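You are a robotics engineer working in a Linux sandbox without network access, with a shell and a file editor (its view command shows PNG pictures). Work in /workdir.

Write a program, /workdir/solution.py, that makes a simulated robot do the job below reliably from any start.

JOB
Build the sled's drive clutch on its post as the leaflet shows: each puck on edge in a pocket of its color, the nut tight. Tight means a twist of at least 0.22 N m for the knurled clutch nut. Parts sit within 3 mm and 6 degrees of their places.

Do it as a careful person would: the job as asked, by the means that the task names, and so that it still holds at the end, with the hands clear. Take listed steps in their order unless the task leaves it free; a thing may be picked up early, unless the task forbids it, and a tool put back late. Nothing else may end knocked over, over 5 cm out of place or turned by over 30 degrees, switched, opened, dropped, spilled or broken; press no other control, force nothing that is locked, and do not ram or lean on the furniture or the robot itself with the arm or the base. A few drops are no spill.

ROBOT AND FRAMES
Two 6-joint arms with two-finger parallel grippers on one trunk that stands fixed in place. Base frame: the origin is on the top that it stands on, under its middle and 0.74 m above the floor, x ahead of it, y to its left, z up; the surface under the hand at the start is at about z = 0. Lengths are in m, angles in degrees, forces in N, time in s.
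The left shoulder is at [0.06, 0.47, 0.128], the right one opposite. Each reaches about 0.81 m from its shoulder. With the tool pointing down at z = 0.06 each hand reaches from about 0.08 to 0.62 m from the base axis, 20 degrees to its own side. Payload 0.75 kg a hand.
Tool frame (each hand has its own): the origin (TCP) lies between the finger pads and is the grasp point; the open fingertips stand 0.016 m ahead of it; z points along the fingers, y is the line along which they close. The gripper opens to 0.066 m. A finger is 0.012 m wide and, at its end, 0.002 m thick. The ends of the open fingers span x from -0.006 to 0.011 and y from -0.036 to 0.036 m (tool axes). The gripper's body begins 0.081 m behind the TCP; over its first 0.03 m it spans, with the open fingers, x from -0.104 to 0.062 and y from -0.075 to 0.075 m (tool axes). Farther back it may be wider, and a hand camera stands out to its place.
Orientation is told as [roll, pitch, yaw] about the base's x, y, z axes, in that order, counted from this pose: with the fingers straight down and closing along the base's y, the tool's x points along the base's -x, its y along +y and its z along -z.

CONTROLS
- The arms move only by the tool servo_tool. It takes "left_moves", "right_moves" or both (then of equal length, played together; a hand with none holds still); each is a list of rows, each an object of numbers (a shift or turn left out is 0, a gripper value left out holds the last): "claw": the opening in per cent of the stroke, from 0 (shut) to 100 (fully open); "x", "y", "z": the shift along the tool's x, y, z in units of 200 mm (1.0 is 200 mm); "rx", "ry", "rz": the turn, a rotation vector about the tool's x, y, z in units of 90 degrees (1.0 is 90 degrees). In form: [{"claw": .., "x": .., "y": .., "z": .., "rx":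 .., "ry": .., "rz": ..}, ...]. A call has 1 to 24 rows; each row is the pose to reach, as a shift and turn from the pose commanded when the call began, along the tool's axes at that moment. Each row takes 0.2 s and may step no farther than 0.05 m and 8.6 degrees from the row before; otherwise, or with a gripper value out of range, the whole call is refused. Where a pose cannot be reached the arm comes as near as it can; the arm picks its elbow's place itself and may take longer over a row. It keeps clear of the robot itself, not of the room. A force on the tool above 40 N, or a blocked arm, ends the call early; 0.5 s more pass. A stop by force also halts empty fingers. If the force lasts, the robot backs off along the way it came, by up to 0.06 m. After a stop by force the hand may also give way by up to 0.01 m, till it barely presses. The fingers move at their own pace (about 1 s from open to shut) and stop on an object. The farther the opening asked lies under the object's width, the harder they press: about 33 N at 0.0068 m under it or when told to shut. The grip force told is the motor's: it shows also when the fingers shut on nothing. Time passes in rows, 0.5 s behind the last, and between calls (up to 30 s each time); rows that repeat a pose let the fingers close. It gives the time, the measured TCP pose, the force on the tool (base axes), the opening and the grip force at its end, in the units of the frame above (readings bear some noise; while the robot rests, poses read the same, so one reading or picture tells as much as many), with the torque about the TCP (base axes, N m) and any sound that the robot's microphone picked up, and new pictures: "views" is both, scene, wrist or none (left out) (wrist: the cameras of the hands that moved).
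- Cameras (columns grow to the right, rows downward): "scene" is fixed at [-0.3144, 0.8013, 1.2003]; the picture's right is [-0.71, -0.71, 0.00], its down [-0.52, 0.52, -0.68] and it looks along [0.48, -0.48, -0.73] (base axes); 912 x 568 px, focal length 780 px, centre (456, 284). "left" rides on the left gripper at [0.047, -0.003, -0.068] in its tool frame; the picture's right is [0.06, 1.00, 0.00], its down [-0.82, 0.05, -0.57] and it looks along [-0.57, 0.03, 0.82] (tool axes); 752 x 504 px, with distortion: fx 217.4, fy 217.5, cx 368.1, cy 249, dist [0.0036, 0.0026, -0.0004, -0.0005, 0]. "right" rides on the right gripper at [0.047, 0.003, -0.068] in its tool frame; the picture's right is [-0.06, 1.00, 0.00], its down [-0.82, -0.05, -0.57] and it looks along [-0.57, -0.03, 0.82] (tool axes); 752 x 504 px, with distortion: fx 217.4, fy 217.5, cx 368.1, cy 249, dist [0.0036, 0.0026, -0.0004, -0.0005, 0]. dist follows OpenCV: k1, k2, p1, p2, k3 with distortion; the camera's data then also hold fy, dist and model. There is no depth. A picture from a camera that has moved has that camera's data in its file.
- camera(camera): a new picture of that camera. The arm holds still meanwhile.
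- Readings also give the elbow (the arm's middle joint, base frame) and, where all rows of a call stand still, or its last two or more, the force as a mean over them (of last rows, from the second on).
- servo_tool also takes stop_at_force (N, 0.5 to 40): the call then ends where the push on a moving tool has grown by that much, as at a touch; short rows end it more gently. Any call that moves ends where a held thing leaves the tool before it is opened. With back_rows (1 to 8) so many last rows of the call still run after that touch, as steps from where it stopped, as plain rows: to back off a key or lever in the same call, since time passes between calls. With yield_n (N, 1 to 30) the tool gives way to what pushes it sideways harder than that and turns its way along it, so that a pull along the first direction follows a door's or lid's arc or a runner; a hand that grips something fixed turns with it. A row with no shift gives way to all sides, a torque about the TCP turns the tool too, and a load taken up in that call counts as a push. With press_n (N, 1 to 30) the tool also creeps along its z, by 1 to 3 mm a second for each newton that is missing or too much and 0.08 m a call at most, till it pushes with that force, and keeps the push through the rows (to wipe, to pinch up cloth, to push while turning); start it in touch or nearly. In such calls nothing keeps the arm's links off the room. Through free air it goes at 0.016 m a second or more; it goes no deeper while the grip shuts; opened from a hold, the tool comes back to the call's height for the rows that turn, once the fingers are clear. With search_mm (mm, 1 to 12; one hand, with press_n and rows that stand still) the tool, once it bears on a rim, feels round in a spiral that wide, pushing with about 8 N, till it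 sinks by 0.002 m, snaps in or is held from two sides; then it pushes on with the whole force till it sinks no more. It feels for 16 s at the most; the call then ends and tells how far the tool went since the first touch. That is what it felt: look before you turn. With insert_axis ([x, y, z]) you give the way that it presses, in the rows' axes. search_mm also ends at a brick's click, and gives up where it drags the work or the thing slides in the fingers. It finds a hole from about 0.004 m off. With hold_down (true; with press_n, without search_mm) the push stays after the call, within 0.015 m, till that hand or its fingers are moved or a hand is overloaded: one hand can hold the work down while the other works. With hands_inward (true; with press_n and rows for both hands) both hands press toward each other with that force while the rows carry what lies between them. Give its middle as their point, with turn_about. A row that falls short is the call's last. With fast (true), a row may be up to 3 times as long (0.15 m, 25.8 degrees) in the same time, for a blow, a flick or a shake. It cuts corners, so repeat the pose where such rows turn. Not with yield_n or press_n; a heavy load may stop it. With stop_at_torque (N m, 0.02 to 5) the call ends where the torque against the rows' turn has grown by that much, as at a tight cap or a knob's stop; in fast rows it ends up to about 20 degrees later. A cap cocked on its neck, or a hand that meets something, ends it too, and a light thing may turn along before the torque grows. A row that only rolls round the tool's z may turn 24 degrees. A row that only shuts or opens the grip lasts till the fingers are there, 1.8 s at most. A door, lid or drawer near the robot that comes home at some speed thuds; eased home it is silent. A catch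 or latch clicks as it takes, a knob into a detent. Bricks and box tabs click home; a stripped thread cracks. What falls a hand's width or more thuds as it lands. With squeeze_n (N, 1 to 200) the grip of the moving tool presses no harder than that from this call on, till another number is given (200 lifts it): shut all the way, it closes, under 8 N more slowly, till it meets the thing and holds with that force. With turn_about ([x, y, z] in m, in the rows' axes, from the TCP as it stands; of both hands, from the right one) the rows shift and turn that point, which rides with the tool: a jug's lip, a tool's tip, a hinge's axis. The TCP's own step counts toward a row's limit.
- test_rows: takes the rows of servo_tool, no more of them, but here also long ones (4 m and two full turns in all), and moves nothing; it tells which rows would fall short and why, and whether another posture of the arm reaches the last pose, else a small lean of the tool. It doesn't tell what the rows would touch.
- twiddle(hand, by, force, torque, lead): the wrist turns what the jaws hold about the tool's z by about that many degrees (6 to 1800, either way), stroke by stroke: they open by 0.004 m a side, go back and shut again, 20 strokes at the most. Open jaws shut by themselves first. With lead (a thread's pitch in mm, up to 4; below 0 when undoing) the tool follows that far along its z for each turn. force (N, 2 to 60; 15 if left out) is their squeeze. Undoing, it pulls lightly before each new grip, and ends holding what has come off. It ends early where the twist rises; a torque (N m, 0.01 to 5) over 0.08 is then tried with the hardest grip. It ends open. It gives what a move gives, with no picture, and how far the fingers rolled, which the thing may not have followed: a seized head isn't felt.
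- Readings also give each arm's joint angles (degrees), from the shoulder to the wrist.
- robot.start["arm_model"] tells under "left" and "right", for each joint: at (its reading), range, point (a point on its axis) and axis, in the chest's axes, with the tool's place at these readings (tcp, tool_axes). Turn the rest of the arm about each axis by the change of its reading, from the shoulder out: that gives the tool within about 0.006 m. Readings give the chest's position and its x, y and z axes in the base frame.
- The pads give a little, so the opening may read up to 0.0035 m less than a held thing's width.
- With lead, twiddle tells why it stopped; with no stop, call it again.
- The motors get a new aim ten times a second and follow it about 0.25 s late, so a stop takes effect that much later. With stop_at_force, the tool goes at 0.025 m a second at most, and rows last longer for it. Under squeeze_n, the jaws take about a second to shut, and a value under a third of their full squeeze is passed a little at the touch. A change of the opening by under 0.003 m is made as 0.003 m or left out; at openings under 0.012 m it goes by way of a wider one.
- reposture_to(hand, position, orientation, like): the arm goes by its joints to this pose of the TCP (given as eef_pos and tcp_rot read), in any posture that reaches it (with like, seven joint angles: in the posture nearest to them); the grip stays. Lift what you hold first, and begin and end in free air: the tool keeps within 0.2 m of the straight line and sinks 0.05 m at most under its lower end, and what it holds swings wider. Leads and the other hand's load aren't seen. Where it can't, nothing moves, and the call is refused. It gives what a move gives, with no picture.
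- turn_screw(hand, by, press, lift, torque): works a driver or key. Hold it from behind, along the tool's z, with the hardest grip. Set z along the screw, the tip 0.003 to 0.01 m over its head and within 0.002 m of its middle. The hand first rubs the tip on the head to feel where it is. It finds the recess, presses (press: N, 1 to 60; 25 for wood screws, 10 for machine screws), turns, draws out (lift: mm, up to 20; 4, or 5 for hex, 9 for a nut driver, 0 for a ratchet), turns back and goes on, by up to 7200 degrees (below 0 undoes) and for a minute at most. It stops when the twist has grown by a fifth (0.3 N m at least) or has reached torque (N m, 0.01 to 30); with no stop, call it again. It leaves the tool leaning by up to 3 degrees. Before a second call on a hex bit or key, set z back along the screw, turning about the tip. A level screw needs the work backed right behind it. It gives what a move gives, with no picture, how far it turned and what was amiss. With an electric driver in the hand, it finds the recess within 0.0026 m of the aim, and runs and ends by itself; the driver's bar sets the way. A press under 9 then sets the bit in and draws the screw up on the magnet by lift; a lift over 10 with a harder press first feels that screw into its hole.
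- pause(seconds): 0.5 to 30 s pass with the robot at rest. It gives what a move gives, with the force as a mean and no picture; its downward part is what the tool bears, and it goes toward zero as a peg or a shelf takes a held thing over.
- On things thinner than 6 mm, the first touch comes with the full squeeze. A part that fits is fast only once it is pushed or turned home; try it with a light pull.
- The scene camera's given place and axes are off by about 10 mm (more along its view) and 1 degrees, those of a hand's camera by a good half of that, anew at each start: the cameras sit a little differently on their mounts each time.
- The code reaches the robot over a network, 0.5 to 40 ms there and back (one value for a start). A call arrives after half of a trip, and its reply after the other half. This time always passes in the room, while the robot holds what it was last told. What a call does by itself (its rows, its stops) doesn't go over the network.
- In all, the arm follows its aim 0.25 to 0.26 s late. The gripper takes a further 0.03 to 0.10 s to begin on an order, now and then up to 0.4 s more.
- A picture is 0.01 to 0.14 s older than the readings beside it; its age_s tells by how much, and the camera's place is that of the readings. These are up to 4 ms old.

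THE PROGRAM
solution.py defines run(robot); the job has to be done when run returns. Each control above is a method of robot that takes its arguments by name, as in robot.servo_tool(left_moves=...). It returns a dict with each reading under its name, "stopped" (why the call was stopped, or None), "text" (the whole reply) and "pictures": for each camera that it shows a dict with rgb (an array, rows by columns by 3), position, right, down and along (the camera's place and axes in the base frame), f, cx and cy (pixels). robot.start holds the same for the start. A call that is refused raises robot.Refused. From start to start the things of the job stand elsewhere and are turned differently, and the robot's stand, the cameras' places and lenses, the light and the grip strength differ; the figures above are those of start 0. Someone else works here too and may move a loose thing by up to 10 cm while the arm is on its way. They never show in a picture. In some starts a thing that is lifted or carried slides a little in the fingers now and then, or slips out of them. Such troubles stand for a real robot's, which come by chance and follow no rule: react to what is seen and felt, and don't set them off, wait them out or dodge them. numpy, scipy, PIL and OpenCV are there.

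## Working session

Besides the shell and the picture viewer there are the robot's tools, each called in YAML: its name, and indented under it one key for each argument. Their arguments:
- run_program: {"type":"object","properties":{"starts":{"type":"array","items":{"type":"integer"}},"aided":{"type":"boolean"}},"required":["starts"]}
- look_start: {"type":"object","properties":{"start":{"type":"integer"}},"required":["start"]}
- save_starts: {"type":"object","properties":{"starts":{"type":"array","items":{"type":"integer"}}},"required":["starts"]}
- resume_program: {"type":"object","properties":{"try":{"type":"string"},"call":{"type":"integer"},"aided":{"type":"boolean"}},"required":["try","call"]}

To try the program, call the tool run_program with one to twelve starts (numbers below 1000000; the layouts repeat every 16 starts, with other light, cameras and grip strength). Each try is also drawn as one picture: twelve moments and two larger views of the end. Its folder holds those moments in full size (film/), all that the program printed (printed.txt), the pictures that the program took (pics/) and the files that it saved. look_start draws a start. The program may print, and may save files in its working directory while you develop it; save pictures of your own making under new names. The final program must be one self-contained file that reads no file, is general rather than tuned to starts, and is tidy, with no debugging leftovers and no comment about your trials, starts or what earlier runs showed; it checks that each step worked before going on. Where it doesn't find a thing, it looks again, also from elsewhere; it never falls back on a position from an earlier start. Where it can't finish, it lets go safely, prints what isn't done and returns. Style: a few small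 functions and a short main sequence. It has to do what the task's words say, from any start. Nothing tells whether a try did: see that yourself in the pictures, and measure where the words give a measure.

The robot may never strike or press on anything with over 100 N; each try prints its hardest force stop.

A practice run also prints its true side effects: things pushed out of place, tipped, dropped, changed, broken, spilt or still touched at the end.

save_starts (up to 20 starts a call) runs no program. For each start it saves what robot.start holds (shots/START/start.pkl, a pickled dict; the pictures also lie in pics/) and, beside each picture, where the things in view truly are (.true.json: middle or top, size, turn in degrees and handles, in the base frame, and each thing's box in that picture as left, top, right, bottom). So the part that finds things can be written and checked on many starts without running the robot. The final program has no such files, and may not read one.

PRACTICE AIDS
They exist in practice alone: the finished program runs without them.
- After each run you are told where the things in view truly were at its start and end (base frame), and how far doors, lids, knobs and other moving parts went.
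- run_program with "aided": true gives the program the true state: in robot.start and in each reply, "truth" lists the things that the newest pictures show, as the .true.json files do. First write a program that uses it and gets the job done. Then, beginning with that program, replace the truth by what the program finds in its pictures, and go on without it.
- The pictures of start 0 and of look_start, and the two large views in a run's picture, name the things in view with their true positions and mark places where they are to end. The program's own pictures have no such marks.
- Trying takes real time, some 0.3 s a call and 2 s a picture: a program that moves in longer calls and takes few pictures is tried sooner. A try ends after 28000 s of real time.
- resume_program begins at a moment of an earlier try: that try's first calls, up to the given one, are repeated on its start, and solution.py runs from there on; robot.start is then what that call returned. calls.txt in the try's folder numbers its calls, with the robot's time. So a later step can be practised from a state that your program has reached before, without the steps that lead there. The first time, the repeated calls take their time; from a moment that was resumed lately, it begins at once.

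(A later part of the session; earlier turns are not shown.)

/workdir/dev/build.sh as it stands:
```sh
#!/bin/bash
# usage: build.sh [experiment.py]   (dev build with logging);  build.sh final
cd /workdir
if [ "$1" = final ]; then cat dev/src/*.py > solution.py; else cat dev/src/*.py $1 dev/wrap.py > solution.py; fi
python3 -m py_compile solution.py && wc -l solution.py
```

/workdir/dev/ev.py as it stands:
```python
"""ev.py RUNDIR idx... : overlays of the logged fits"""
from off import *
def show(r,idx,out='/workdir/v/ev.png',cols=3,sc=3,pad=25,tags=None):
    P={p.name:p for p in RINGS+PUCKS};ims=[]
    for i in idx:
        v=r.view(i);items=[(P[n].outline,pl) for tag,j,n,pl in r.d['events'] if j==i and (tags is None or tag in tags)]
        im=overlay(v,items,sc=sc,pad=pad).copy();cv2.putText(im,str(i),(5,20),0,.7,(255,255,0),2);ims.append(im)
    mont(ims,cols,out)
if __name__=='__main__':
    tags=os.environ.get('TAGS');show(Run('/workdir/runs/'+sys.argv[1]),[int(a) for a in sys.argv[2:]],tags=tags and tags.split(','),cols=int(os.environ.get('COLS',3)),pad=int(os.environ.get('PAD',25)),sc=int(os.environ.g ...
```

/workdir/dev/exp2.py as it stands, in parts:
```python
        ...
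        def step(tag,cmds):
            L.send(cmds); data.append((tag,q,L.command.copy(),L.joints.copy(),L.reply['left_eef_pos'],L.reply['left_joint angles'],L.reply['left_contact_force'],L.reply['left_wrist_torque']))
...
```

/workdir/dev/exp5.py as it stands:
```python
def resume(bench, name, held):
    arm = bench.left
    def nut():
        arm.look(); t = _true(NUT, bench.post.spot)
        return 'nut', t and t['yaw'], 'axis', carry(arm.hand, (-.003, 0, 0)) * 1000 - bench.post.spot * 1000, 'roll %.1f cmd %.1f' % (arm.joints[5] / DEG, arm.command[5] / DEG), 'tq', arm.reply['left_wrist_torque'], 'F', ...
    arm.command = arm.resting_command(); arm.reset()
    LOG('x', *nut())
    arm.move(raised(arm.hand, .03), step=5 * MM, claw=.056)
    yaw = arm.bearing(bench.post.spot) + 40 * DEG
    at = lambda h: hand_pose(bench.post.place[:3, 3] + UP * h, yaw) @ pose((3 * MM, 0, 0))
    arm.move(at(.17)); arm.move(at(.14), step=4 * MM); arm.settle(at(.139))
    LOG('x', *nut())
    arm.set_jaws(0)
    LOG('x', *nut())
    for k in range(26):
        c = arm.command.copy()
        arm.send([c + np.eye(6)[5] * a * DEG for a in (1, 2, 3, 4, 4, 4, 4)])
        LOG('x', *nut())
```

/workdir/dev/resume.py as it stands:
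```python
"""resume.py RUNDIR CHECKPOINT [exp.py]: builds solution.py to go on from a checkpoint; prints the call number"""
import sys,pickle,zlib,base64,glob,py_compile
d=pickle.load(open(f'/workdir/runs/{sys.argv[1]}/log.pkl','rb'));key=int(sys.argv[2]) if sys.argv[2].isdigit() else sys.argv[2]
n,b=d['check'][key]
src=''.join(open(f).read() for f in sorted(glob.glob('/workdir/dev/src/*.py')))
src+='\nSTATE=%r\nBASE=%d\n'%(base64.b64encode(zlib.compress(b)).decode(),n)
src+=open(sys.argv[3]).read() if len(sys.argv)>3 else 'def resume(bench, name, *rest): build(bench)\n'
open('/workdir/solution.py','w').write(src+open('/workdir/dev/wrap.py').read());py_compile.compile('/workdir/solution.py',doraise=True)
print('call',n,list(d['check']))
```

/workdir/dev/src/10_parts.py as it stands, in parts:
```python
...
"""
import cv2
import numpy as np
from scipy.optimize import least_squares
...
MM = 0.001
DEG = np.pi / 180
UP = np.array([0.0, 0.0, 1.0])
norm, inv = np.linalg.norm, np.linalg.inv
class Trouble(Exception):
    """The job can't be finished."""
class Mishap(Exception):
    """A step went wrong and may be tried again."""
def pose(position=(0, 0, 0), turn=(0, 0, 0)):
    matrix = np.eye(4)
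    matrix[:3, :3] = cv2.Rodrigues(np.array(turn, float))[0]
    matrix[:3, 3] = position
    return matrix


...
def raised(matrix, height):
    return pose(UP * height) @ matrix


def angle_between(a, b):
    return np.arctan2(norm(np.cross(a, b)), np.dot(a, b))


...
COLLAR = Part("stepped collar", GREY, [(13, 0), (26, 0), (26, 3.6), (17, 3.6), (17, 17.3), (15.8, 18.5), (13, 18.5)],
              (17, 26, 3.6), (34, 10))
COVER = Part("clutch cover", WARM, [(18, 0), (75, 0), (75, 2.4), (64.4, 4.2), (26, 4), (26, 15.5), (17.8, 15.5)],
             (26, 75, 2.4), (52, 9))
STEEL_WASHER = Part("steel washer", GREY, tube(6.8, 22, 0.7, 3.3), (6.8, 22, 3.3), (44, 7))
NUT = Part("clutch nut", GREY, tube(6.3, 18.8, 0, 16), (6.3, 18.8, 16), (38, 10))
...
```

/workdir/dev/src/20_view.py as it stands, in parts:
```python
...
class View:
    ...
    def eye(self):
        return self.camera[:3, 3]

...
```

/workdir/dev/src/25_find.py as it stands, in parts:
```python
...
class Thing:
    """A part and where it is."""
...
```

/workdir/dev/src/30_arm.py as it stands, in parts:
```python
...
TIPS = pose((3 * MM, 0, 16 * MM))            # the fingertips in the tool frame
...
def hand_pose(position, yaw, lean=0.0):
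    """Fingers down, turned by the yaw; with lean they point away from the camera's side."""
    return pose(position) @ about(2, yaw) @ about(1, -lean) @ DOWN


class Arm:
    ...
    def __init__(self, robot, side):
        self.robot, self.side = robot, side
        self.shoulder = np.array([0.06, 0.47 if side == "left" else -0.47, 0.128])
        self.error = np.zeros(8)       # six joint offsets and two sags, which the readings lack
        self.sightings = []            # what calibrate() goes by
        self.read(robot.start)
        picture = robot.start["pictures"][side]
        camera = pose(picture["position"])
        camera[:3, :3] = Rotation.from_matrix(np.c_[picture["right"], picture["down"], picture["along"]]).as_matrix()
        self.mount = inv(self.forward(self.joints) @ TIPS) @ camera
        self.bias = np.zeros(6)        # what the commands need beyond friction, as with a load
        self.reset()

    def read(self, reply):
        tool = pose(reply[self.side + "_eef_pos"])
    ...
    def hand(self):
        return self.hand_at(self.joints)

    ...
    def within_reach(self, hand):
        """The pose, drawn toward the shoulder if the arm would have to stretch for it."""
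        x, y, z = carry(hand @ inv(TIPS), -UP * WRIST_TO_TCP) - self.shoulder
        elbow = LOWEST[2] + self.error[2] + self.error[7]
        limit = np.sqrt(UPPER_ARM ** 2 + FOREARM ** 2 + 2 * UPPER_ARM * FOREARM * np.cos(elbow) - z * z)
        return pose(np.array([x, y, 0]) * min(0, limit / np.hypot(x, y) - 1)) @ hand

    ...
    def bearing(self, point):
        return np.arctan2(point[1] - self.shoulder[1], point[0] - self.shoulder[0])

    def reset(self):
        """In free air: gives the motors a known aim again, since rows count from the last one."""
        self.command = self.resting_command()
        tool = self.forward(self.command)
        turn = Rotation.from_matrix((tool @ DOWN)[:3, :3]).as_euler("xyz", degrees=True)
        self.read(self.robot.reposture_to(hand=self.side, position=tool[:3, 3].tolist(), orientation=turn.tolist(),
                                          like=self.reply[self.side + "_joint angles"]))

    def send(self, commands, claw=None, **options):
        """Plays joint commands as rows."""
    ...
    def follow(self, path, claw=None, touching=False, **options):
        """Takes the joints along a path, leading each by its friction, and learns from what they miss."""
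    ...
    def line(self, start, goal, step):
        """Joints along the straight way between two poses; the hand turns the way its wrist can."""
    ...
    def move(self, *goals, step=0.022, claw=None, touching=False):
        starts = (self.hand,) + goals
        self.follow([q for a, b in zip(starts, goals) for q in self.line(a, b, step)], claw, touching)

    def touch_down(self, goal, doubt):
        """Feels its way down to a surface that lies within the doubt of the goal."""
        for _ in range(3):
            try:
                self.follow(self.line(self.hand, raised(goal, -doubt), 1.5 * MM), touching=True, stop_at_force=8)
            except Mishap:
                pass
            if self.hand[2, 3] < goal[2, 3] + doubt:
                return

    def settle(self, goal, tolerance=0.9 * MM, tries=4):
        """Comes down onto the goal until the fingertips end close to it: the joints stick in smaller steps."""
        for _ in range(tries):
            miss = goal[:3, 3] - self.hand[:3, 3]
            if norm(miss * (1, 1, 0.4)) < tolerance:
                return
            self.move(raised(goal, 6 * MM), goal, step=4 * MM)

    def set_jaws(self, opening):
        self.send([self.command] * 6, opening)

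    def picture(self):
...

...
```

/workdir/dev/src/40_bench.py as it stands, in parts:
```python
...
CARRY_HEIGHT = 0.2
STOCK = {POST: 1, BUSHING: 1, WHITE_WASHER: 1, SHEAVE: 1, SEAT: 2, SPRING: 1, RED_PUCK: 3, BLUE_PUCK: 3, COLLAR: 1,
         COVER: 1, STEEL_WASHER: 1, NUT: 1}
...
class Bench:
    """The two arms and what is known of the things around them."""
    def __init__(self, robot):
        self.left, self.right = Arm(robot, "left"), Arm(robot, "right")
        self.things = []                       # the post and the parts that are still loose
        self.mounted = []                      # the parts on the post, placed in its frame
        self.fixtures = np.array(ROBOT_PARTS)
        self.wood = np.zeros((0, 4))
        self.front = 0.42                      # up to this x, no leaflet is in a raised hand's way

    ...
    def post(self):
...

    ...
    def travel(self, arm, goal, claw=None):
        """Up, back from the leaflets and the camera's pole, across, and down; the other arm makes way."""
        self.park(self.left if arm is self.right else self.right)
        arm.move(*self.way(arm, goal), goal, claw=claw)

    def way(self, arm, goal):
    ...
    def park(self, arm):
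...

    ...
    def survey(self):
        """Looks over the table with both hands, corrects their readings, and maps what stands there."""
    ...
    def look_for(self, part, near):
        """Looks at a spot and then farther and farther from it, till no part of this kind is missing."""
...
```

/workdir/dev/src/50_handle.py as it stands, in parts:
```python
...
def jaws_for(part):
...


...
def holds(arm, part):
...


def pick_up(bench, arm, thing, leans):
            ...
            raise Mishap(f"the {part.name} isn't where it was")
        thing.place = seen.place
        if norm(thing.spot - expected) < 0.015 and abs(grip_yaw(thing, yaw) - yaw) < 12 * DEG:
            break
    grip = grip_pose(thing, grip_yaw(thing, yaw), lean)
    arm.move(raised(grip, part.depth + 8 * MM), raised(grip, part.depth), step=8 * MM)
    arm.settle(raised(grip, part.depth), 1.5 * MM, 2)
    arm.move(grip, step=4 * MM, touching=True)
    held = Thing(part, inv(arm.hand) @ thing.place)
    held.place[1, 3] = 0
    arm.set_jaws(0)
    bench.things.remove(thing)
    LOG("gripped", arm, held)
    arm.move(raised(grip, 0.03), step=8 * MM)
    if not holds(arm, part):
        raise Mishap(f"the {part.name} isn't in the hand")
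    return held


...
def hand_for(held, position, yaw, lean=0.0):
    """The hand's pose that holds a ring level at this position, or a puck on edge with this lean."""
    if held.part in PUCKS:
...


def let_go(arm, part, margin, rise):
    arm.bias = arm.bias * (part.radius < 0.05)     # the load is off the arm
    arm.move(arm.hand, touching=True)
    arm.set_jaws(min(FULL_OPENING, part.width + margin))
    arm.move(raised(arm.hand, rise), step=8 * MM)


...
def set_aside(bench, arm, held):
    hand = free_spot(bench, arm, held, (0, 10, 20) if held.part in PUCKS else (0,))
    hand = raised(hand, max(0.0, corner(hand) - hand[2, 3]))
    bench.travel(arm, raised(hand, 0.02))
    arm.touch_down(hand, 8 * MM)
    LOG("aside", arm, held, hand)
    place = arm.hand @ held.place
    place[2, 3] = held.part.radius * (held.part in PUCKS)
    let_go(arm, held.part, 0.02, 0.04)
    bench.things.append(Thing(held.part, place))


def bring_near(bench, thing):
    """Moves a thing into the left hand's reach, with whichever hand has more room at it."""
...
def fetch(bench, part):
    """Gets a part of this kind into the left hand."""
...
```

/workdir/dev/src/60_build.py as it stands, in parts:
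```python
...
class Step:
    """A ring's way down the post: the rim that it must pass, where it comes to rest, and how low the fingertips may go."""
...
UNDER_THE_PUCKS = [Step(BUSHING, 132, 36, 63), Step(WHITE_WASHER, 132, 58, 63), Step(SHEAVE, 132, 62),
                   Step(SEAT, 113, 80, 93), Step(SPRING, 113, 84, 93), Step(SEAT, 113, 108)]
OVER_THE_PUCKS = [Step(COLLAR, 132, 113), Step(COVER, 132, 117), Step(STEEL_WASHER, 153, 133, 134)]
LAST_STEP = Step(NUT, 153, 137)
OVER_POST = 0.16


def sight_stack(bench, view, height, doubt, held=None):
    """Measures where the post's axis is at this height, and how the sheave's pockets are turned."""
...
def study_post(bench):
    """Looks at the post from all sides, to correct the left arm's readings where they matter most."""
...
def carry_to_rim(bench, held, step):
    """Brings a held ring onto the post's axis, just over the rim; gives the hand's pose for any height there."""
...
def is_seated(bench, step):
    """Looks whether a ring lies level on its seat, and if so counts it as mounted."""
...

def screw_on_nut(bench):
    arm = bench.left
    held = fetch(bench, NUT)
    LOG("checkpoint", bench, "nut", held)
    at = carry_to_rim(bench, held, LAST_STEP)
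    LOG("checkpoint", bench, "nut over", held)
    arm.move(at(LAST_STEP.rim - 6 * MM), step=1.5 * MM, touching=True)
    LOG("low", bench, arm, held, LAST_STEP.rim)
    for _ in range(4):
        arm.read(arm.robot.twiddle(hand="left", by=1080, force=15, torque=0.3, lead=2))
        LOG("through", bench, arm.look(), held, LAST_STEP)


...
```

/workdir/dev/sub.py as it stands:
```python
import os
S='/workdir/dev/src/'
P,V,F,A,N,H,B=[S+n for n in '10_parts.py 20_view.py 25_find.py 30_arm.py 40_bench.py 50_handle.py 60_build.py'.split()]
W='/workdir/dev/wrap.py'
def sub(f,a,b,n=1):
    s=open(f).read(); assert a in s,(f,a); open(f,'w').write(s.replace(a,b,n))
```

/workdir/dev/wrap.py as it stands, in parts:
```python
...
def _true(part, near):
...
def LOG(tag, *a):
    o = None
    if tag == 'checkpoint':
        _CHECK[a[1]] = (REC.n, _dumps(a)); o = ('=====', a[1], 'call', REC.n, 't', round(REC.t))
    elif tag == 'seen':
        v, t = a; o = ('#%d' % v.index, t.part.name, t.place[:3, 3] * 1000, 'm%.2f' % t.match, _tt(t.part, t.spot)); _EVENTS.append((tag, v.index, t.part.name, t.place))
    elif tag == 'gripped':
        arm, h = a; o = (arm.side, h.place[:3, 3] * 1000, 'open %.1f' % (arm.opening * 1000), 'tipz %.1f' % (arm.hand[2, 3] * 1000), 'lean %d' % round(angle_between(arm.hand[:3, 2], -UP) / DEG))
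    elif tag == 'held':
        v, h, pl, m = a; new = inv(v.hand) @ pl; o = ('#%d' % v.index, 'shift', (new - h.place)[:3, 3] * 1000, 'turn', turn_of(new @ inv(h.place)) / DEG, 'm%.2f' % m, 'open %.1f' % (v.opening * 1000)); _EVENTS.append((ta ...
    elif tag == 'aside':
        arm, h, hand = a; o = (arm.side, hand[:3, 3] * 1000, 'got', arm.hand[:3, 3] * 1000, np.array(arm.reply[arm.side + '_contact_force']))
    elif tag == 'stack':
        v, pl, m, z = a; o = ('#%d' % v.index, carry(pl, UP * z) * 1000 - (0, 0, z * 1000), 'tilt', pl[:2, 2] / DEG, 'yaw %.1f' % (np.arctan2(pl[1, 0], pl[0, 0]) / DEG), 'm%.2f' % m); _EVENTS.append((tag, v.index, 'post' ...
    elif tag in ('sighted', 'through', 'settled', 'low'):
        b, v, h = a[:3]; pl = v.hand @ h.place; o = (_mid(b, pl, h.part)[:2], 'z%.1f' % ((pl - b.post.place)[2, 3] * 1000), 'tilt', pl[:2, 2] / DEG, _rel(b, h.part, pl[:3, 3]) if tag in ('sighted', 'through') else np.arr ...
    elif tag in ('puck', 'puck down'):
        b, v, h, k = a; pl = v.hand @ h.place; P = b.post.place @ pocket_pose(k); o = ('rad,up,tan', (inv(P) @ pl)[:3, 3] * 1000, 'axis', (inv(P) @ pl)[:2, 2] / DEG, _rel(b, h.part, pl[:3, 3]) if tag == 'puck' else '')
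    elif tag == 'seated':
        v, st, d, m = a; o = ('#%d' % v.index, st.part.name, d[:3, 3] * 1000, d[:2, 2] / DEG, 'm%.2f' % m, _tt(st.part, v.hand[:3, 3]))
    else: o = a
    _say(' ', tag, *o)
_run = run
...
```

```bash
cd /workdir
cd dev && python3 - <<'EOF'
from sub import *
sub(A,'''        self.reset()

    def read''','''        self.held = None               # the thing in the fingers, placed in the hand's frame
        self.reset()

    def read''')
sub(A,'''    def set_jaws(''','''    def roll_to(self, angle, step, **options):
        """Turns the wrist alone, by less than half a turn."""
        angles = np.linspace(self.command[5], angle, 2 + int(abs(angle - self.command[5]) / step))[1:]
        self.send([np.r_[self.command[:5], each] for each in [*angles, angle, angle]], **options)

    def set_jaws(''')
sub(H,'''    held = Thing(part, inv(arm.hand) @ thing.place)
    held.place[1, 3] = 0
    arm.set_jaws(0)
''','''    arm.set_jaws(0)
    held = arm.held = Thing(part, inv(arm.hand) @ thing.place)
    held.place[1, 3] = 0
''')
sub(H,'''    arm.move(raised(arm.hand, rise), step=8 * MM)
''','''    arm.held = None
    arm.move(raised(arm.hand, rise), step=8 * MM)
''')
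sub(H,'''    let_go(arm, held.part, 0.02, 0.04)
    bench.things.append(Thing(held.part, place))
''','''    bench.things.append(Thing(held.part, place))
    let_go(arm, held.part, 0.02, 0.04)
    arm.reset()
''')
s=open(B).read()
s=s.replace('Step(COLLAR, 132, 113), Step(COVER, 132, 117), Step(STEEL_WASHER, 153, 133, 134)','Step(COLLAR, 132, 112.5), Step(COVER, 132, 116), Step(STEEL_WASHER, 153, 132, 133)').replace('Step(NUT, 153, 137)','Step(NUT, 153, 136)')
s=s[:s.index('def screw_on_nut')]+'''def grip_nut(bench, height):
    """Winds the open hand back around the nut and shuts it, with the wrist's axis on the post's."""
    arm = bench.left
    arm.set_jaws(jaws_for(NUT))
    arm.roll_to(0, 22 * DEG)
    arm.roll_to(-WRIST_END, 22 * DEG)
    yaw = arm.bearing(bench.post.spot) + WRIST_END
    arm.settle(hand_pose(bench.post.place[:3, 3] + UP * height, yaw) @ pose((TIPS[0, 3], 0, 0)), 1.2 * MM)
    arm.set_jaws(0)
    if not holds(arm, NUT):
        raise Mishap("the nut isn't between the fingers")


def turn_nut(arm):
    """One stroke, till the nut is tight, the fingers slip or the wrist is at its end; gives the twist reached."""
    start, twists, best = (arm.hand @ inv(TIPS))[:2, 3], [0.0], 0.0
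    while arm.command[5] < WRIST_END - 5 * DEG and best < TIGHT:
        if max(twists) < 0.13:
            with suppress(Mishap):
                arm.roll_to(min(arm.command[5] + WRIST_END, WRIST_END), 12 * DEG, stop_at_torque=0.12)
        else:
            arm.roll_to(arm.command[5] + 5 * DEG, 1.5 * DEG)
        twists.append(arm.reply["left_wrist_torque"][2])
        best = max(best, np.mean(twists[-2:]))
        if norm((arm.hand @ inv(TIPS))[:2, 3] - start) > 3 * MM and best > 0.13:
            break
    LOG("stroke", arm, twists, start)
    return best


def screw_on_nut(bench, step):
    arm = bench.left
    held = fetch(bench, NUT)
    LOG("checkpoint", bench, "nut", held)
    at = carry_to_rim(bench, held, step)
    LOG("checkpoint", bench, "nut over", held)
    arm.move(at(step.rim - 7 * MM), step=1.5 * MM, touching=True)
    LOG("low", bench, arm, held, step.rim)
    arm.held = None
    tighten(bench, step)


def tighten(bench, step):
    arm, twists = bench.left, []
    for stroke in range(14):
        grip_nut(bench, max(0.140, 0.151 - 2 * MM * stroke))
        twists.append(turn_nut(arm))
        if twists[-1] >= TIGHT or sum(twist > TIGHT_ENOUGH for twist in twists) == 3:
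            break
    let_go(arm, NUT, 0.02, 0.03)
    arm.reset()
    if max(twists) < TIGHT_ENOUGH or not is_seated(bench, step):
        raise Trouble("the nut isn't down and tight")


# ---------------------------------------------------------------- the job

JOB = ([(mount, step) for step in UNDER_THE_PUCKS] + [(set_puck, pocket) for pocket in range(6)]
       + [(mount, step) for step in OVER_THE_PUCKS] + [(screw_on_nut, LAST_STEP)])


def free_hands(bench):
    """After a mishap: lifts the hands and sets down what they still hold; tells where a part may have been lost."""
    arm = bench.busy
    spot = arm.hand[:3, 3] * (1, 1, 0)
    arm.reset()
    arm.move(arm.within_reach(raised(arm.hand, max(0.0, CARRY_HEIGHT - arm.hand[2, 3]))), step=8 * MM)
    if arm.held and arm.opening > 2 * MM:
        set_aside(bench, arm, arm.held)
    arm.held = None
    return spot


def persist(bench, action, *details):
    """Does one step of the job; after a mishap it gets all parts back onto the table and begins the step again."""
    for attempt in range(6):
        try:
            if attempt:
                spot = free_hands(bench)
                for part in STOCK:
                    bench.look_for(part, spot)
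            return action(bench, *details)
        except (Mishap, bench.left.robot.Refused) as mishap:
            print(f"Mishap: {mishap}")
            LOG("MISHAP", mishap)
    raise Trouble("a step went wrong again and again")


def run(robot):
    bench = Bench(robot)
    bench.survey()
    study_post(bench)
    persist(bench, clear_around_post)
    build(bench)


def build(bench):
    for action, what in JOB[len(bench.mounted):]:
        LOG("checkpoint", bench, len(bench.mounted))
        persist(bench, action, what)
    bench.park(bench.left)
'''
s=s.replace('''OVER_POST = 0.16
''','''OVER_POST = 0.16
WRIST_END = 160 * DEG
TIGHT, TIGHT_ENOUGH = 0.36, 0.29      # N m as read at the wrist, whose own friction takes up to 0.05 of it
''')
open(B,'w').write(s)
sub(P,'import cv2\n','from contextlib import suppress\n\nimport cv2\n')
sub(A,'''            try:
                self.follow(self.line(self.hand, raised(goal, -doubt), 1.5 * MM), touching=True, stop_at_force=8)
            except Mishap:
                pass
''','''            with suppress(Mishap):
                self.follow(self.line(self.hand, raised(goal, -doubt), 1.5 * MM), touching=True, stop_at_force=8)
''')
sub(N,'''        self.things = []   ''','''        self.busy = self.left                  # the arm that last set out
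        self.things = []   ''')
sub(N,'''        arm.move(*self.way(arm, goal), goal, claw=claw)
''','''        self.busy = arm
        arm.move(*self.way(arm, goal), goal, claw=claw)
''')
sub(W,"    else: o = a\n","""    elif tag == 'stroke':
        arm, tw, st = a; ax = (arm.hand @ inv(TIPS)); o = (' '.join('%.2f' % t for t in tw[1:]), 'roll %d' % (arm.joints[5] / DEG), 'drift', (ax[:2, 3] - st) * 1000, 'tipz %.1f' % (arm.hand[2, 3] * 1000))
        if REC.start.get('truth'): arm.picture(); t = _true(NUT, ax[:3, 3]); o += (t and (t['yaw'], t['foot_top_z'][0], t['tilt']),)
    elif tag == 'MISHAP': o = (REC.n, str(a[0])[:200])
    else: o = a
""")
sub(W,"'lean %d' % round(angle_between(arm.hand[:3, 2], -UP) / DEG))","'lean %d' % round(angle_between(arm.hand[:3, 2], -UP) / DEG), 'F%d' % arm.reply[arm.side + '_grasp_force'])")
EOF
cat > exp6.py <<'EOF'
def resume(bench, name, held):
    arm = bench.left; bench.busy = arm
    at = lambda h: hand_for(held, bench.post.place[:3, 3] + UP * h, arm.bearing(bench.post.spot))
    arm.move(at(LAST_STEP.rim - 7 * MM), step=1.5 * MM, touching=True)
    LOG("low", bench, arm, held, 0)
    arm.set_jaws(.058); LOG("stroke", arm, [0], np.zeros(2))
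    tighten(bench, LAST_STEP)
EOF
cd .. && python3 dev/resume.py 014_start2 "nut over" dev/exp6.py
```

```text
call 512 [10, 11, 12, 13, 14, 'nut', 'nut over']
```

resume_program:
  try: "014_start2"
  call: 512
  aided: true

```text
start 2: the program ran to its end; ended at 1396 s after 119 calls; force stops 1, the hardest at 47 N; side effects: none; picture: runs/017_start2/film.png
truly, at the start (base frame, m): bronze bushing middle [0.15, 0.157, 0.011], turned -39.0 degrees; white thrust washer middle [0.465, -0.005, 0.016], turned -90.0 degrees; sliding sheave middle [0.327, 0.397, 0.026], turned -27.0 degrees; black spring seat middle [0.465, -0.08, 0.016], turned -90.0 degrees; black spring seat middle [0.465, -0.155, 0.016], turned -90.0 degrees; yellow clutch spring middle [0.173, 0.045, 0.012], turned 29.0 degrees; red clutch puck middle [0.255, -0.005, 0.019], turned -180.0 degrees; blue clutch puck middle [0.255, -0.101, 0.019], turned -180.0 degrees; red clutch puck middle [0.255, -0.053, 0.019], turned -180.0 degrees; blue clutch puck middle [0.255, -0.197, 0.019], turned -180.0 degrees; red clutch puck middle [0.255, -0.149, 0.019], turned -180.0 degrees; blue clutch puck middle [0.255, -0.245, 0.019], turned -180.0 degrees; stepped steel collar middle [0.381, -0.052, 0.009], turned -8.0 degrees; clutch cover middle [0.532, 0.518, 0.008], turned 83.0 degrees; steel clutch washer middle [0.464, -0.236, 0.016], turned -92.0 degrees; knurled clutch nut middle [0.165, -0.07, 0.008], turned -51.0 degrees
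truly, at the end (base frame, m): sliding sheave middle [0.3, 0.13, 0.088], turned -64.0 degrees; clutch cover middle [0.301, 0.13, 0.124], turned 30.0 degrees; steel clutch washer middle [0.299, 0.13, 0.134], turned -92.0 degrees; knurled clutch nut middle [0.3, 0.13, 0.144], turned -99.0 degrees; cracked wheel middle [0.4, -0.47, 0.022], turned -90.0 degrees; clutch leaflet middle [0.606, 0.11, 0.133], turned -89.0 degrees; wheel middle [0.3, -0.73, 0.17], turned -90.0 degrees; wheel middle [0.3, -0.73, 0.104], turned -90.0 degrees; wheel middle [0.3, -0.73, 0.038], turned -90.0 degrees; axle leaflet middle [0.614, -0.56, 0.133], turned -90.0 degrees
Mishap('the left arm was stopped: stopped in row 10 (left hand): the force on the tool passed its limit at 47 N (the readings are from after the stop); the commanded pose is now the measured one')
cpu 1 calls 631 time 1396 checkpoint []
```

```bash
cd /workdir && cut -c1-300 runs/017_start2/dev.txt
```

```text
  low [-0.2 -0.8] z147.5 tilt [-0.1  0.3] [ 0.1 -0.4 -4.4]
  stroke  roll -1 drift [304.5 123.3] tipz 157.0 (-26.0, 0.147, 0)
  stroke 0.05 0.07 roll 158 drift [0.4 0.1] tipz 150.9 (15.0, 0.145, 0)
  stroke 0.04 0.05 roll 159 drift [0.4 0.6] tipz 150.3 (56.0, 0.144, 0)
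  stroke 0.00 0.06 roll 157 drift [0.9 0.6] tipz 145.6 (97.0, 0.142, 0)
  stroke 0.07 0.05 roll 158 drift [0.2 0.4] tipz 145.4 (137.0, 0.141, 0)
  stroke 0.01 0.09 roll 158 drift [0.5 0.1] tipz 140.3 (180.0, 0.139, 0)
  stroke 0.06 0.07 roll 159 drift [0.3 0.2] tipz 141.2 (-138.0, 0.137, 0)
   !! 569 servo_tool stopped in row 9 (left hand): the torque grew by the amount asked; the commanded pose is now the measured one []
   !! 570 servo_tool stopped in row 2 (left hand): the torque grew by the amount asked; the commanded pose is now the measured one []
   !! 571 servo_tool stopped in row 2 (left hand): the torque grew by the amount asked; the commanded pose is now the measured one []
   !! 572 servo_tool stopped in row 2 (left hand): the torque grew by the amount asked; the commanded pose is now the measured one []
   !! 573 servo_tool stopped in row 2 (left hand): the torque grew by the amount asked; the commanded pose is now the measured one []
   !! 574 servo_tool stopped in row 2 (left hand): the torque grew by the amount asked; the commanded pose is now the measured one []
   !! 575 servo_tool stopped in row 2 (left hand): the torque grew by the amount asked; the commanded pose is now the measured one []
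   !! 576 servo_tool stopped in row 2 (left hand): the torque grew by the amount asked; the commanded pose is now the measured one []
   !! 577 servo_tool stopped in row 2 (left hand): the torque grew by the amount asked; the commanded pose is now the measured one []
   !! 578 servo_tool stopped in row 2 (left hand): the torque grew by the amount asked; the commanded pose is now the measured one []
   !! 579 servo_tool stopped in row 2 (left hand): the torque grew by the amount asked; the commanded pose is now the measured one []
   !! 580 servo_tool stopped in row 2 (left hand): the torque grew by the amount asked; the commanded pose is now the measured one []
   !! 581 servo_tool stopped in row 2 (left hand): the torque grew by the amount asked; the commanded pose is now the measured one []
   !! 582 servo_tool stopped in row 2 (left hand): the torque grew by the amount asked; the commanded pose is now the measured one []
   !! 583 servo_tool stopped in row 2 (left hand): the torque grew by the amount asked; the commanded pose is now the measured one []
   !! 584 servo_tool stopped in row 2 (left hand): the torque grew by the amount asked; the commanded pose is now the measured one []
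   !! 585 servo_tool stopped in row 3 (left hand): the torque grew by the amount asked; the commanded pose is now the measured one []
   !! 586 servo_tool stopped in row 3 (left hand): the torque grew by the amount asked; the commanded pose is now the measured one []
   !! 587 servo_tool stopped in row 3 (left hand): the torque grew by the amount asked; the commanded pose is now the measured one []
   !! 588 servo_tool stopped in row 2 (left hand): the torque grew by the amount asked; the commanded pose is now the measured one []
   !! 589 servo_tool stopped in row 3 (left hand): the torque grew by the amount asked; the commanded pose is now the measured one []
   !! 590 servo_tool stopped in row 3 (left hand): the torque grew by the amount asked; the commanded pose is now the measured one []
   !! 591 servo_tool stopped in row 3 (left hand): the torque grew by the amount asked; the commanded pose is now the measured one []
   !! 592 servo_tool stopped in row 3 (left hand): the torque grew by the amount asked; the commanded pose is now the measured one []
   !! 593 servo_tool stopped in row 2 (left hand): the torque grew by the amount asked; the commanded pose is now the measured one []
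   !! 594 servo_tool stopped in row 2 (left hand): the torque grew by the amount asked; the commanded pose is now the measured one []
   !! 595 servo_tool stopped in row 3 (left hand): the torque grew by the amount asked; the commanded pose is now the measured one []
   !! 596 servo_tool stopped in row 2 (left hand): the torque grew by the amount asked; the commanded pose is now the measured one []
   !! 597 servo_tool stopped in row 2 (left hand): the torque grew by the amount asked; the commanded pose is now the measured one []
  stroke 0.05 -0.21 -0.17 -0.22 -0.22 -0.26 -0.23 -0.30 -0.25 -0.31 -0.27 -0.32 -0.33 -0.35 -0.34 -0.34 -0.38 -0.41 -0.41 -0.44 -0.49 -0.46 -0.49 -0.31 -0.36 -0.29 -0.25 -0.16 -0.14 -0.08 roll 155 drift [-1.7  1.9] tipz 141.5 (-83.0, 0.136, 0)
   !! 607 servo_tool stopped in row 2 (left hand): the torque grew by the amount asked; the commanded pose is now the measured one []
   !! 608 servo_tool stopped in row 2 (left hand): the torque grew by the amount asked; the commanded pose is now the measured one []
   !! 609 servo_tool stopped in row 2 (left hand): the torque grew by the amount asked; the commanded pose is now the measured one []
   !! 610 servo_tool stopped in row 2 (left hand): the torque grew by the amount asked; the commanded pose is now the measured one []
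   !! 611 servo_tool stopped in row 2 (left hand): the torque grew by the amount asked; the commanded pose is now the measured one []
   !! 612 servo_tool stopped in row 2 (left hand): the torque grew by the amount asked; the commanded pose is now the measured one []
   !! 613 servo_tool stopped in row 3 (left hand): the torque grew by the amount asked; the commanded pose is now the measured one []
   !! 614 servo_tool stopped in row 3 (left hand): the torque grew by the amount asked; the commanded pose is now the measured one []
   !! 615 servo_tool stopped in row 3 (left hand): the torque grew by the amount asked; the commanded pose is now the measured one []
   !! 616 servo_tool stopped in row 3 (left hand): the torque grew by the amount asked; the commanded pose is now the measured one []
   !! 617 servo_tool stopped in row 3 (left hand): the torque grew by the amount asked; the commanded pose is now the measured one []
   !! 618 servo_tool stopped in row 3 (left hand): the torque grew by the amount asked; the commanded pose is now the measured one []
   !! 619 servo_tool stopped in row 3 (left hand): the torque grew by the amount asked; the commanded pose is now the measured one []
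   !! 620 servo_tool stopped in row 2 (left hand): the torque grew by the amount asked; the commanded pose is now the measured one []
   !! 621 servo_tool stopped in row 2 (left hand): the torque grew by the amount asked; the commanded pose is now the measured one []
   !! 622 servo_tool stopped in row 2 (left hand): the torque grew by the amount asked; the commanded pose is now the measured one []
   !! 623 servo_tool stopped in row 2 (left hand): the torque grew by the amount asked; the commanded pose is now the measured one []
   !! 624 servo_tool stopped in row 2 (left hand): the torque grew by the amount asked; the commanded pose is now the measured one []
   !! 625 servo_tool stopped in row 3 (left hand): the torque grew by the amount asked; the commanded pose is now the measured one []
   !! 626 servo_tool stopped in row 3 (left hand): the held thing left the tool; the commanded pose is now the measured one []
  stroke -0.11 -0.23 -0.21 -0.24 -0.30 -0.48 -0.49 -0.51 -0.44 -0.52 -0.43 -0.58 -0.37 -0.27 -0.24 -0.21 -0.25 -0.33 -0.18 -0.02 0.04 0.01 roll 159 drift [-20.5 -15.3] tipz 140.2 (-99.0, 0.136, 0)
   !! 631 servo_tool stopped in row 10 (left hand): the force on the tool passed its limit at 47 N (the readings are from after the []
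Traceback (most recent call last):
  File "solution.py", line 1407, in run
    if 'STATE' in globals(): resume(*_loads(_z.decompress(_b64.b64decode(STATE))))
                             ~~~~~~^^^^^^^^^^^^^^^^^^^^^^^^^^^^^^^^^^^^^^^^^^^^^^^
  File "solution.py", line 1315, in resume
    tighten(bench, LAST_STEP)
    ~~~~~~~^^^^^^^^^^^^^^^^^^
  File "solution.py", line 1250, in tighten
    grip_nut(bench, max(0.140, 0.151 - 2 * MM * stroke))
    ~~~~~~~~^^^^^^^^^^^^^^^^^^^^^^^^^^^^^^^^^^^^^^^^^^^^
  File "solution.py", line 1209, in grip_nut
    arm.roll_to(0, 22 * DEG)
    ~~~~~~~~~~~^^^^^^^^^^^^^
  File "solution.py", line 631, in roll_to
    self.send([np.r_[self.command[:5], each] for each in [*angles, angle, angle]], **options)
    ~~~~~~~~~^^^^^^^^^^^^^^^^^^^^^^^^^^^^^^^^^^^^^^^^^^^^^^^^^^^^^^^^^^^^^^^^^^^^^^^^^^^^^^^^
  File "solution.py", line 581, in send
    raise Mishap(f"the {self.side} arm was stopped: {self.reply['stopped']}")
<run_path>.Mishap: the left arm was stopped: stopped in row 10 (left hand): the force on the tool passed its limit at 47 N (the readings are from after the stop); the commanded pose is now the measured one
```

```bash
cd /workdir/dev && python3 - <<'EOF'
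from sub import *
s=open(B).read()
a=s.index('def grip_nut');b=s.index('def screw_on_nut')
s=s[:a]+'''def grip_nut(bench, height):
    """Winds the open hand back over the nut and takes it anew, with the wrist's axis on the post's."""
    arm = bench.left
    yaw = arm.bearing(bench.post.spot) + WRIST_END
    hand = hand_pose(bench.post.place[:3, 3] + UP * height, yaw) @ pose((TIPS[0, 3], 0, 0))
    arm.move(raised(hand, OVER_NUT - height))
    arm.move(hand, step=5 * MM)
    arm.settle(hand, 1.2 * MM)
    arm.set_jaws(0)
    if not holds(arm, NUT):
        raise Mishap("the nut isn't between the fingers")


def turn_nut(arm):
    """One stroke, till the nut is tight, the fingers slip or the wrist is at its end; gives the twist reached."""
    start, twists, best = (arm.hand @ inv(TIPS))[:2, 3], [0.0], 0.0
    while arm.command[5] < WRIST_END - 5 * DEG and best < TIGHT:
        stride = (30 if max(twists[-4:]) < 0.13 else 5) * DEG
        arm.roll_by(min(stride, WRIST_END - arm.command[5]))
        twists.append(arm.reply["left_wrist_torque"][2])
        best = max(best, np.mean(twists[-2:]))
        if norm((arm.hand @ inv(TIPS))[:2, 3] - start) > 3 * MM:
            break
    LOG("stroke", arm, twists, start)
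    return best


'''+s[b:]
s=s.replace('''    arm.held = None
    tighten(bench, step)
''','''    let_go(arm, NUT, 0.02, OVER_NUT - arm.hand[2, 3])
    tighten(bench, step)
''').replace('''        twists.append(turn_nut(arm))
''','''        twists.append(turn_nut(arm))
        let_go(arm, NUT, 0.02, OVER_NUT - arm.hand[2, 3])
''').replace('''    let_go(arm, NUT, 0.02, 0.03)
    arm.reset()
''','').replace('OVER_POST = 0.16\n','OVER_POST, OVER_NUT = 0.16, 0.175\n')
open(B,'w').write(s)
s=open(A).read();a=s.index('    def roll_to');b=s.index('    def set_jaws')
open(A,'w').write(s[:a]+'''    def roll_by(self, angle):
        self.send([self.command + np.eye(6)[5] * angle * share for share in (0.25, 0.5, 0.75, 1, 1, 1)])

'''+s[b:])
EOF
cd .. && dev/build.sh
```

```text
1396 solution.py
```

run_program:
  starts: [0,1,3,4,6,7]
  aided: true

```text
start 0: the program ran to its end; ended at 1499 s after 671 calls; force stops 3, the hardest at 56 N; side effects: none; picture: runs/018_start0/film.png
truly, at the start (base frame, m): bronze bushing middle [0.447, 0.049, 0.011], turned -55.0 degrees; white thrust washer middle [0.515, 0.045, 0.016], turned -90.0 degrees; sliding sheave middle [0.239, 0.357, 0.026], turned 67.0 degrees; black spring seat middle [0.515, -0.03, 0.016], turned -90.0 degrees; black spring seat middle [0.515, -0.105, 0.016], turned -90.0 degrees; yellow clutch spring middle [0.482, 0.141, 0.012], turned -32.0 degrees; red clutch puck middle [0.305, 0.045, 0.019], turned -180.0 degrees; blue clutch puck middle [0.305, -0.051, 0.019], turned -180.0 degrees; red clutch puck middle [0.305, -0.003, 0.019], turned -180.0 degrees; blue clutch puck middle [0.305, -0.147, 0.019], turned -180.0 degrees; red clutch puck middle [0.305, -0.099, 0.019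], turned -180.0 degrees; blue clutch puck middle [0.305, -0.195, 0.019], turned -180.0 degrees; stepped steel collar middle [0.477, -0.285, 0.009], turned 59.0 degrees; clutch cover middle [0.521, 0.541, 0.008], turned 95.0 degrees; steel clutch washer middle [0.515, -0.175, 0.016], turned -90.0 degrees; knurled clutch nut middle [0.194, -0.069, 0.008], turned -102.0 degrees
truly, at the end (base frame, m): sliding sheave middle [0.35, 0.18, 0.088], turned 15.0 degrees; clutch cover middle [0.35, 0.181, 0.124], turned 29.0 degrees; steel clutch washer middle [0.35, 0.181, 0.134], turned -9.0 degrees; knurled clutch nut middle [0.35, 0.18, 0.144], turned -112.0 degrees; wheel middle [0.35, -0.68, 0.17], turned -90.0 degrees; wheel middle [0.35, -0.68, 0.104], turned -90.0 degrees; cracked wheel middle [0.45, -0.42, 0.022], turned -90.0 degrees; wheel middle [0.35, -0.68, 0.038], turned -90.0 degrees
Mishap: the bronze bushing isn't where it was
Mishap: the steel washer isn't in the hand
Mishap: the right arm was stopped: stopped in row 4 (right hand): the force on the tool passed its limit at 56 N (the readings are from after the stop); the commanded pose is now the measured one
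Mishap: the right arm was stopped: stopped in row 3 (right hand): the force on the tool passed its limit at 43 N (the readings are from after the stop); the commanded pose is now the measured one
Mishap: the right arm was stopped: stopped in row 4 (right hand): the force on the tool passed its limit at 54 N (the readings are from after the stop); the commanded pose is now the measured one
cpu 72 calls 671 time 1499 checkpoint ['nut over']

start 1: the program ran to its end; ended at 389 s after 144 calls; force stops 0; side effects: none; picture: runs/018_start1/film.png
truly, at the start (base frame, m): bronze bushing middle [0.141, 0.101, 0.011], turned -106.0 degrees; white thrust washer middle [0.465, -0.055, 0.016], turned -90.0 degrees; sliding sheave middle [0.205, 0.331, 0.026], turned 66.0 degrees; black spring seat middle [0.465, -0.13, 0.016], turned -90.0 degrees; black spring seat middle [0.463, -0.206, 0.016], turned -93.0 degrees; yellow clutch spring middle [0.378, 0.195, 0.012], turned 58.0 degrees; red clutch puck middle [0.255, -0.055, 0.019], turned -180.0 degrees; blue clutch puck middle [0.255, -0.151, 0.019], turned -180.0 degrees; red clutch puck middle [0.255, -0.103, 0.019], turned -180.0 degrees; blue clutch puck middle [0.255, -0.247, 0.019], turned -180.0 degrees; red clutch puck middle [0.255, -0.199, 0.019], turned -180.0 degrees; blue clutch puck middle [0.255, -0.295, 0.019], turned -180.0 degrees; stepped steel collar middle [0.159, -0.233, 0.009], turned 9.0 degrees; clutch cover middle [0.553, 0.423, 0.008], turned 63.0 degrees; steel clutch washer middle [0.466, -0.28, 0.016], turned -90.0 degrees; knurled clutch nut middle [0.326, -0.017, 0.008], turned 42.0 degrees
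truly, at the end (base frame, m): bronze bushing middle [0.3, 0.08, 0.047], turned -88.0 degrees; white thrust washer middle [0.49, -0.056, 0.01], turned -98.0 degrees; sliding sheave middle [0.205, 0.331, 0.026], turned 66.0 degrees; black spring seat middle [0.465, -0.13, 0.016], turned -90.0 degrees; black spring seat middle [0.463, -0.206, 0.016], turned -93.0 degrees; yellow clutch spring middle [0.378, 0.195, 0.012], turned 58.0 degrees; red clutch puck middle [0.255, -0.055, 0.019], turned -180.0 degrees; blue clutch puck middle [0.255, -0.151, 0.019], turned -180.0 degrees; red clutch puck middle [0.255, -0.103, 0.019], turned -180.0 degrees; blue clutch puck middle [0.255, -0.247, 0.019], turned -180.0 degrees; red clutch puck middle [0.255, -0.199, 0.019], turned -180.0 degrees; blue clutch puck middle [0.255, -0.295, 0.019], turned -180.0 degrees; stepped steel collar middle [0.159, -0.233, 0.009], turned 9.0 degrees; clutch cover middle [0.553, 0.423, 0.008], turned 63.0 degrees; steel clutch washer middle [0.466, -0.28, 0.016], turned -90.0 degrees; knurled clutch nut middle [0.326, -0.017, 0.008], turned 42.0 degrees
Mishap: the right arm was stopped: stopped in row 11 (right hand): the held thing left the tool; the commanded pose is now the measured one
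Trouble("the white thrust washer can't be found")
cpu 88 calls 144 time 389 checkpoint [1]

start 3: the program ran to its end; ended at 1158 s after 507 calls; force stops 0; side effects: none; picture: runs/018_start3/film.png
truly, at the start (base frame, m): bronze bushing middle [0.242, 0.234, 0.011], turned 4.0 degrees; white thrust washer middle [0.515, 0.045, 0.016], turned -90.0 degrees; sliding sheave middle [0.286, 0.399, 0.026], turned -128.0 degrees; black spring seat middle [0.515, -0.03, 0.016], turned -90.0 degrees; black spring seat middle [0.515, -0.105, 0.016], turned -90.0 degrees; yellow clutch spring middle [0.477, 0.192, 0.012], turned 85.0 degrees; red clutch puck middle [0.305, 0.045, 0.019], turned -180.0 degrees; blue clutch puck middle [0.305, -0.051, 0.019], turned -180.0 degrees; red clutch puck middle [0.305, -0.003, 0.019], turned -180.0 degrees; blue clutch puck middle [0.305, -0.147, 0.019], turned -180.0 degrees; red clutch puck middle [0.305, -0.099, 0.019], turned -180.0 degrees; blue clutch puck middle [0.305, -0.195, 0.019], turned -180.0 degrees; stepped steel collar middle [0.456, -0.275, 0.009], turned 68.0 degrees; clutch cover middle [0.602, 0.528, 0.008], turned 118.0 degrees; steel clutch washer middle [0.515, -0.175, 0.016], turned -90.0 degrees; knurled clutch nut middle [0.294, -0.286, 0.008], turned 61.0 degrees
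truly, at the end (base frame, m): bronze bushing middle [0.35, 0.18, 0.047], turned 28.0 degrees; sliding sheave middle [0.35, 0.18, 0.088], turned -153.0 degrees; clutch cover middle [0.35, 0.18, 0.125], turned 66.0 degrees; steel clutch washer middle [0.351, 0.18, 0.135], turned 11.0 degrees; knurled clutch nut middle [0.294, -0.286, 0.008], turned 61.0 degrees; wheel middle [0.35, -0.68, 0.17], turned -90.0 degrees; axle spacer middle [0.35, -0.68, 0.137], turned -90.0 degrees; clutch leaflet middle [0.666, 0.167, 0.133], turned -90.0 degrees; wheel middle [0.35, -0.68, 0.104], turned -90.0 degrees; cracked wheel middle [0.45, -0.42, 0.022], turned -90.0 degrees; axle spacer middle [0.35, -0.68, 0.071], turned -90.0 degrees; wheel middle [0.35, -0.68, 0.038], turned -90.0 degrees
Mishap: the bronze bushing isn't where it was
Trouble("the steel washer isn't seated")
cpu 70 calls 507 time 1158 checkpoint [14]

start 4: the program ran to its end; ended at 1640 s after 707 calls; force stops 0; side effects: none; picture: runs/018_start4/film.png
truly, at the start (base frame, m): bronze bushing middle [0.219, 0.249, 0.011], turned -119.0 degrees; white thrust washer middle [0.465, -0.005, 0.016], turned -90.0 degrees; sliding sheave middle [0.337, 0.415, 0.026], turned -9.0 degrees; black spring seat middle [0.462, -0.077, 0.016], turned -88.0 degrees; black spring seat middle [0.46, -0.147, 0.016], turned -89.0 degrees; yellow clutch spring middle [0.414, 0.232, 0.012], turned -19.0 degrees; red clutch puck middle [0.255, -0.005, 0.019], turned -180.0 degrees; blue clutch puck middle [0.255, -0.101, 0.019], turned -180.0 degrees; red clutch puck middle [0.255, -0.053, 0.019], turned -180.0 degrees; blue clutch puck middle [0.255, -0.197, 0.019], turned -180.0 degrees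; red clutch puck middle [0.255, -0.149, 0.019], turned -180.0 degrees; blue clutch puck middle [0.255, -0.245, 0.019], turned -180.0 degrees; stepped steel collar middle [0.121, 0.074, 0.009], turned -50.0 degrees; clutch cover middle [0.565, 0.482, 0.008], turned 68.0 degrees; steel clutch washer middle [0.465, -0.225, 0.016], turned -90.0 degrees; knurled clutch nut middle [0.147, -0.278, 0.008], turned 64.0 degrees
truly, at the end (base frame, m): sliding sheave middle [0.3, 0.13, 0.088], turned -69.0 degrees; clutch cover middle [0.3, 0.13, 0.124], turned -9.0 degrees; steel clutch washer middle [0.3, 0.131, 0.134], turned -92.0 degrees; knurled clutch nut middle [0.3, 0.13, 0.144], turned -42.0 degrees; cracked wheel middle [0.4, -0.47, 0.022], turned -90.0 degrees; wheel middle [0.3, -0.73, 0.17], turned -90.0 degrees; wheel middle [0.3, -0.73, 0.104], turned -90.0 degrees; wheel middle [0.3, -0.73, 0.038], turned -90.0 degrees; axle leaflet middle [0.614, -0.56, 0.133], turned -90.0 degrees
Mishap: the left arm was stopped: stopped in row 15 (left hand): the held thing left the tool; the commanded pose is now the measured one
cpu 79 calls 707 time 1640 checkpoint ['nut over']

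start 6: the program ran to its end; ended at 639 s after 295 calls; force stops 0; side effects: none; picture: runs/018_start6/film.png
truly, at the start (base frame, m): bronze bushing middle [0.332, 0.082, 0.011], turned -25.0 degrees; white thrust washer middle [0.415, 0.045, 0.016], turned -90.0 degrees; sliding sheave middle [0.236, 0.598, 0.026], turned -6.0 degrees; black spring seat middle [0.416, -0.023, 0.016], turned -97.0 degrees; black spring seat middle [0.415, -0.105, 0.016], turned -90.0 degrees; yellow clutch spring middle [0.28, 0.33, 0.012], turned -175.0 degrees; red clutch puck middle [0.205, 0.045, 0.019], turned -180.0 degrees; blue clutch puck middle [0.205, -0.051, 0.019], turned -180.0 degrees; red clutch puck middle [0.205, -0.003, 0.019], turned -180.0 degrees; blue clutch puck middle [0.205, -0.147, 0.019], turned -180.0 degrees; red clutch puck middle [0.205, -0.099, 0.019], turned -180.0 degrees; blue clutch puck middle [0.205, -0.195, 0.019], turned -180.0 degrees; stepped steel collar middle [0.371, 0.222, 0.009], turned 70.0 degrees; clutch cover middle [0.465, 0.565, 0.008], turned 36.0 degrees; steel clutch washer middle [0.415, -0.175, 0.016], turned -90.0 degrees; knurled clutch nut middle [0.282, -0.235, 0.008], turned -51.0 degrees
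truly, at the end (base frame, m): sliding sheave middle [0.249, 0.18, 0.088], turned -95.0 degrees; black spring seat middle [0.25, 0.179, 0.082], turned -111.0 degrees; black spring seat middle [0.249, 0.179, 0.11], turned -20.0 degrees; yellow clutch spring middle [0.249, 0.18, 0.096], turned -168.0 degrees; red clutch puck middle [0.296, 0.18, 0.096], turned -69.0 degrees; blue clutch puck middle [0.272, 0.219, 0.096], turned -34.0 degrees; red clutch puck middle [0.205, -0.003, 0.019], turned -180.0 degrees; blue clutch puck middle [0.205, -0.147, 0.019], turned -180.0 degrees; red clutch puck middle [0.205, -0.099, 0.019], turned -180.0 degrees; blue clutch puck middle [0.205, -0.195, 0.019], turned -180.0 degrees; stepped steel collar middle [0.371, 0.222, 0.009], turned 70.0 degrees; clutch cover middle [0.465, 0.565, 0.008], turned 36.0 degrees; steel clutch washer middle [0.415, -0.175, 0.016], turned -90.0 degrees; knurled clutch nut middle [0.282, -0.235, 0.008], turned -51.0 degrees; wheel middle [0.25, -0.68, 0.17], turned -90.0 degrees; cracked wheel middle [0.35, -0.42, 0.022], turned -90.0 degrees
Mishap: the white thrust washer has shifted in the fingers
Mishap: the black spring seat has shifted in the fingers
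Trouble("the blue puck isn't in its pocket")
cpu 61 calls 295 time 639 checkpoint [7]

start 7: the program ran to its end; ended at 1431 s after 657 calls; force stops 1, the hardest at 40 N; side effects: none; picture: runs/018_start7/film.png
truly, at the start (base frame, m): bronze bushing middle [0.318, 0.037, 0.011], turned -83.0 degrees; white thrust washer middle [0.465, 0.095, 0.016], turned -90.0 degrees; sliding sheave middle [0.243, 0.555, 0.026], turned -27.0 degrees; black spring seat middle [0.465, 0.02, 0.016], turned -90.0 degrees; black spring seat middle [0.468, -0.056, 0.016], turned -86.0 degrees; yellow clutch spring middle [0.236, 0.4, 0.012], turned -103.0 degrees; red clutch puck middle [0.255, 0.095, 0.019], turned -180.0 degrees; blue clutch puck middle [0.255, -0.001, 0.019], turned -180.0 degrees; red clutch puck middle [0.255, 0.047, 0.019], turned -180.0 degrees; blue clutch puck middle [0.255, -0.097, 0.019], turned -180.0 degrees; red clutch puck middle [0.255, -0.049, 0.019], turned -180.0 degrees; blue clutch puck middle [0.255, -0.145, 0.019], turned -180.0 degrees; stepped steel collar middle [0.264, -0.236, 0.009], turned 175.0 degrees; clutch cover middle [0.451, 0.571, 0.008], turned -84.0 degrees; steel clutch washer middle [0.465, -0.125, 0.016], turned -90.0 degrees; knurled clutch nut middle [0.33, -0.038, 0.008], turned -118.0 degrees
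truly, at the end (base frame, m): sliding sheave middle [0.3, 0.23, 0.088], turned -109.0 degrees; clutch cover middle [0.3, 0.23, 0.124], turned -163.0 degrees; steel clutch washer middle [0.3, 0.229, 0.134], turned -1.0 degrees; knurled clutch nut middle [0.3, 0.23, 0.144], turned 125.0 degrees; wheel middle [0.3, -0.63, 0.17], turned -90.0 degrees; axle spacer middle [0.3, -0.63, 0.137], turned -90.0 degrees; wheel middle [0.3, -0.63, 0.104], turned -90.0 degrees; cracked wheel middle [0.4, -0.37, 0.022], turned -90.0 degrees; wheel middle [0.3, -0.63, 0.038], turned -90.0 degrees; axle leaflet middle [0.614, -0.46, 0.133], turned -90.0 degrees
Mishap: the left arm was stopped: stopped in row 1 (left hand): the force on the tool passed its limit at 40 N (the readings are from after the stop); the commanded pose is now the measured one
cpu 68 calls 657 time 1431 checkpoint ['nut over']
```

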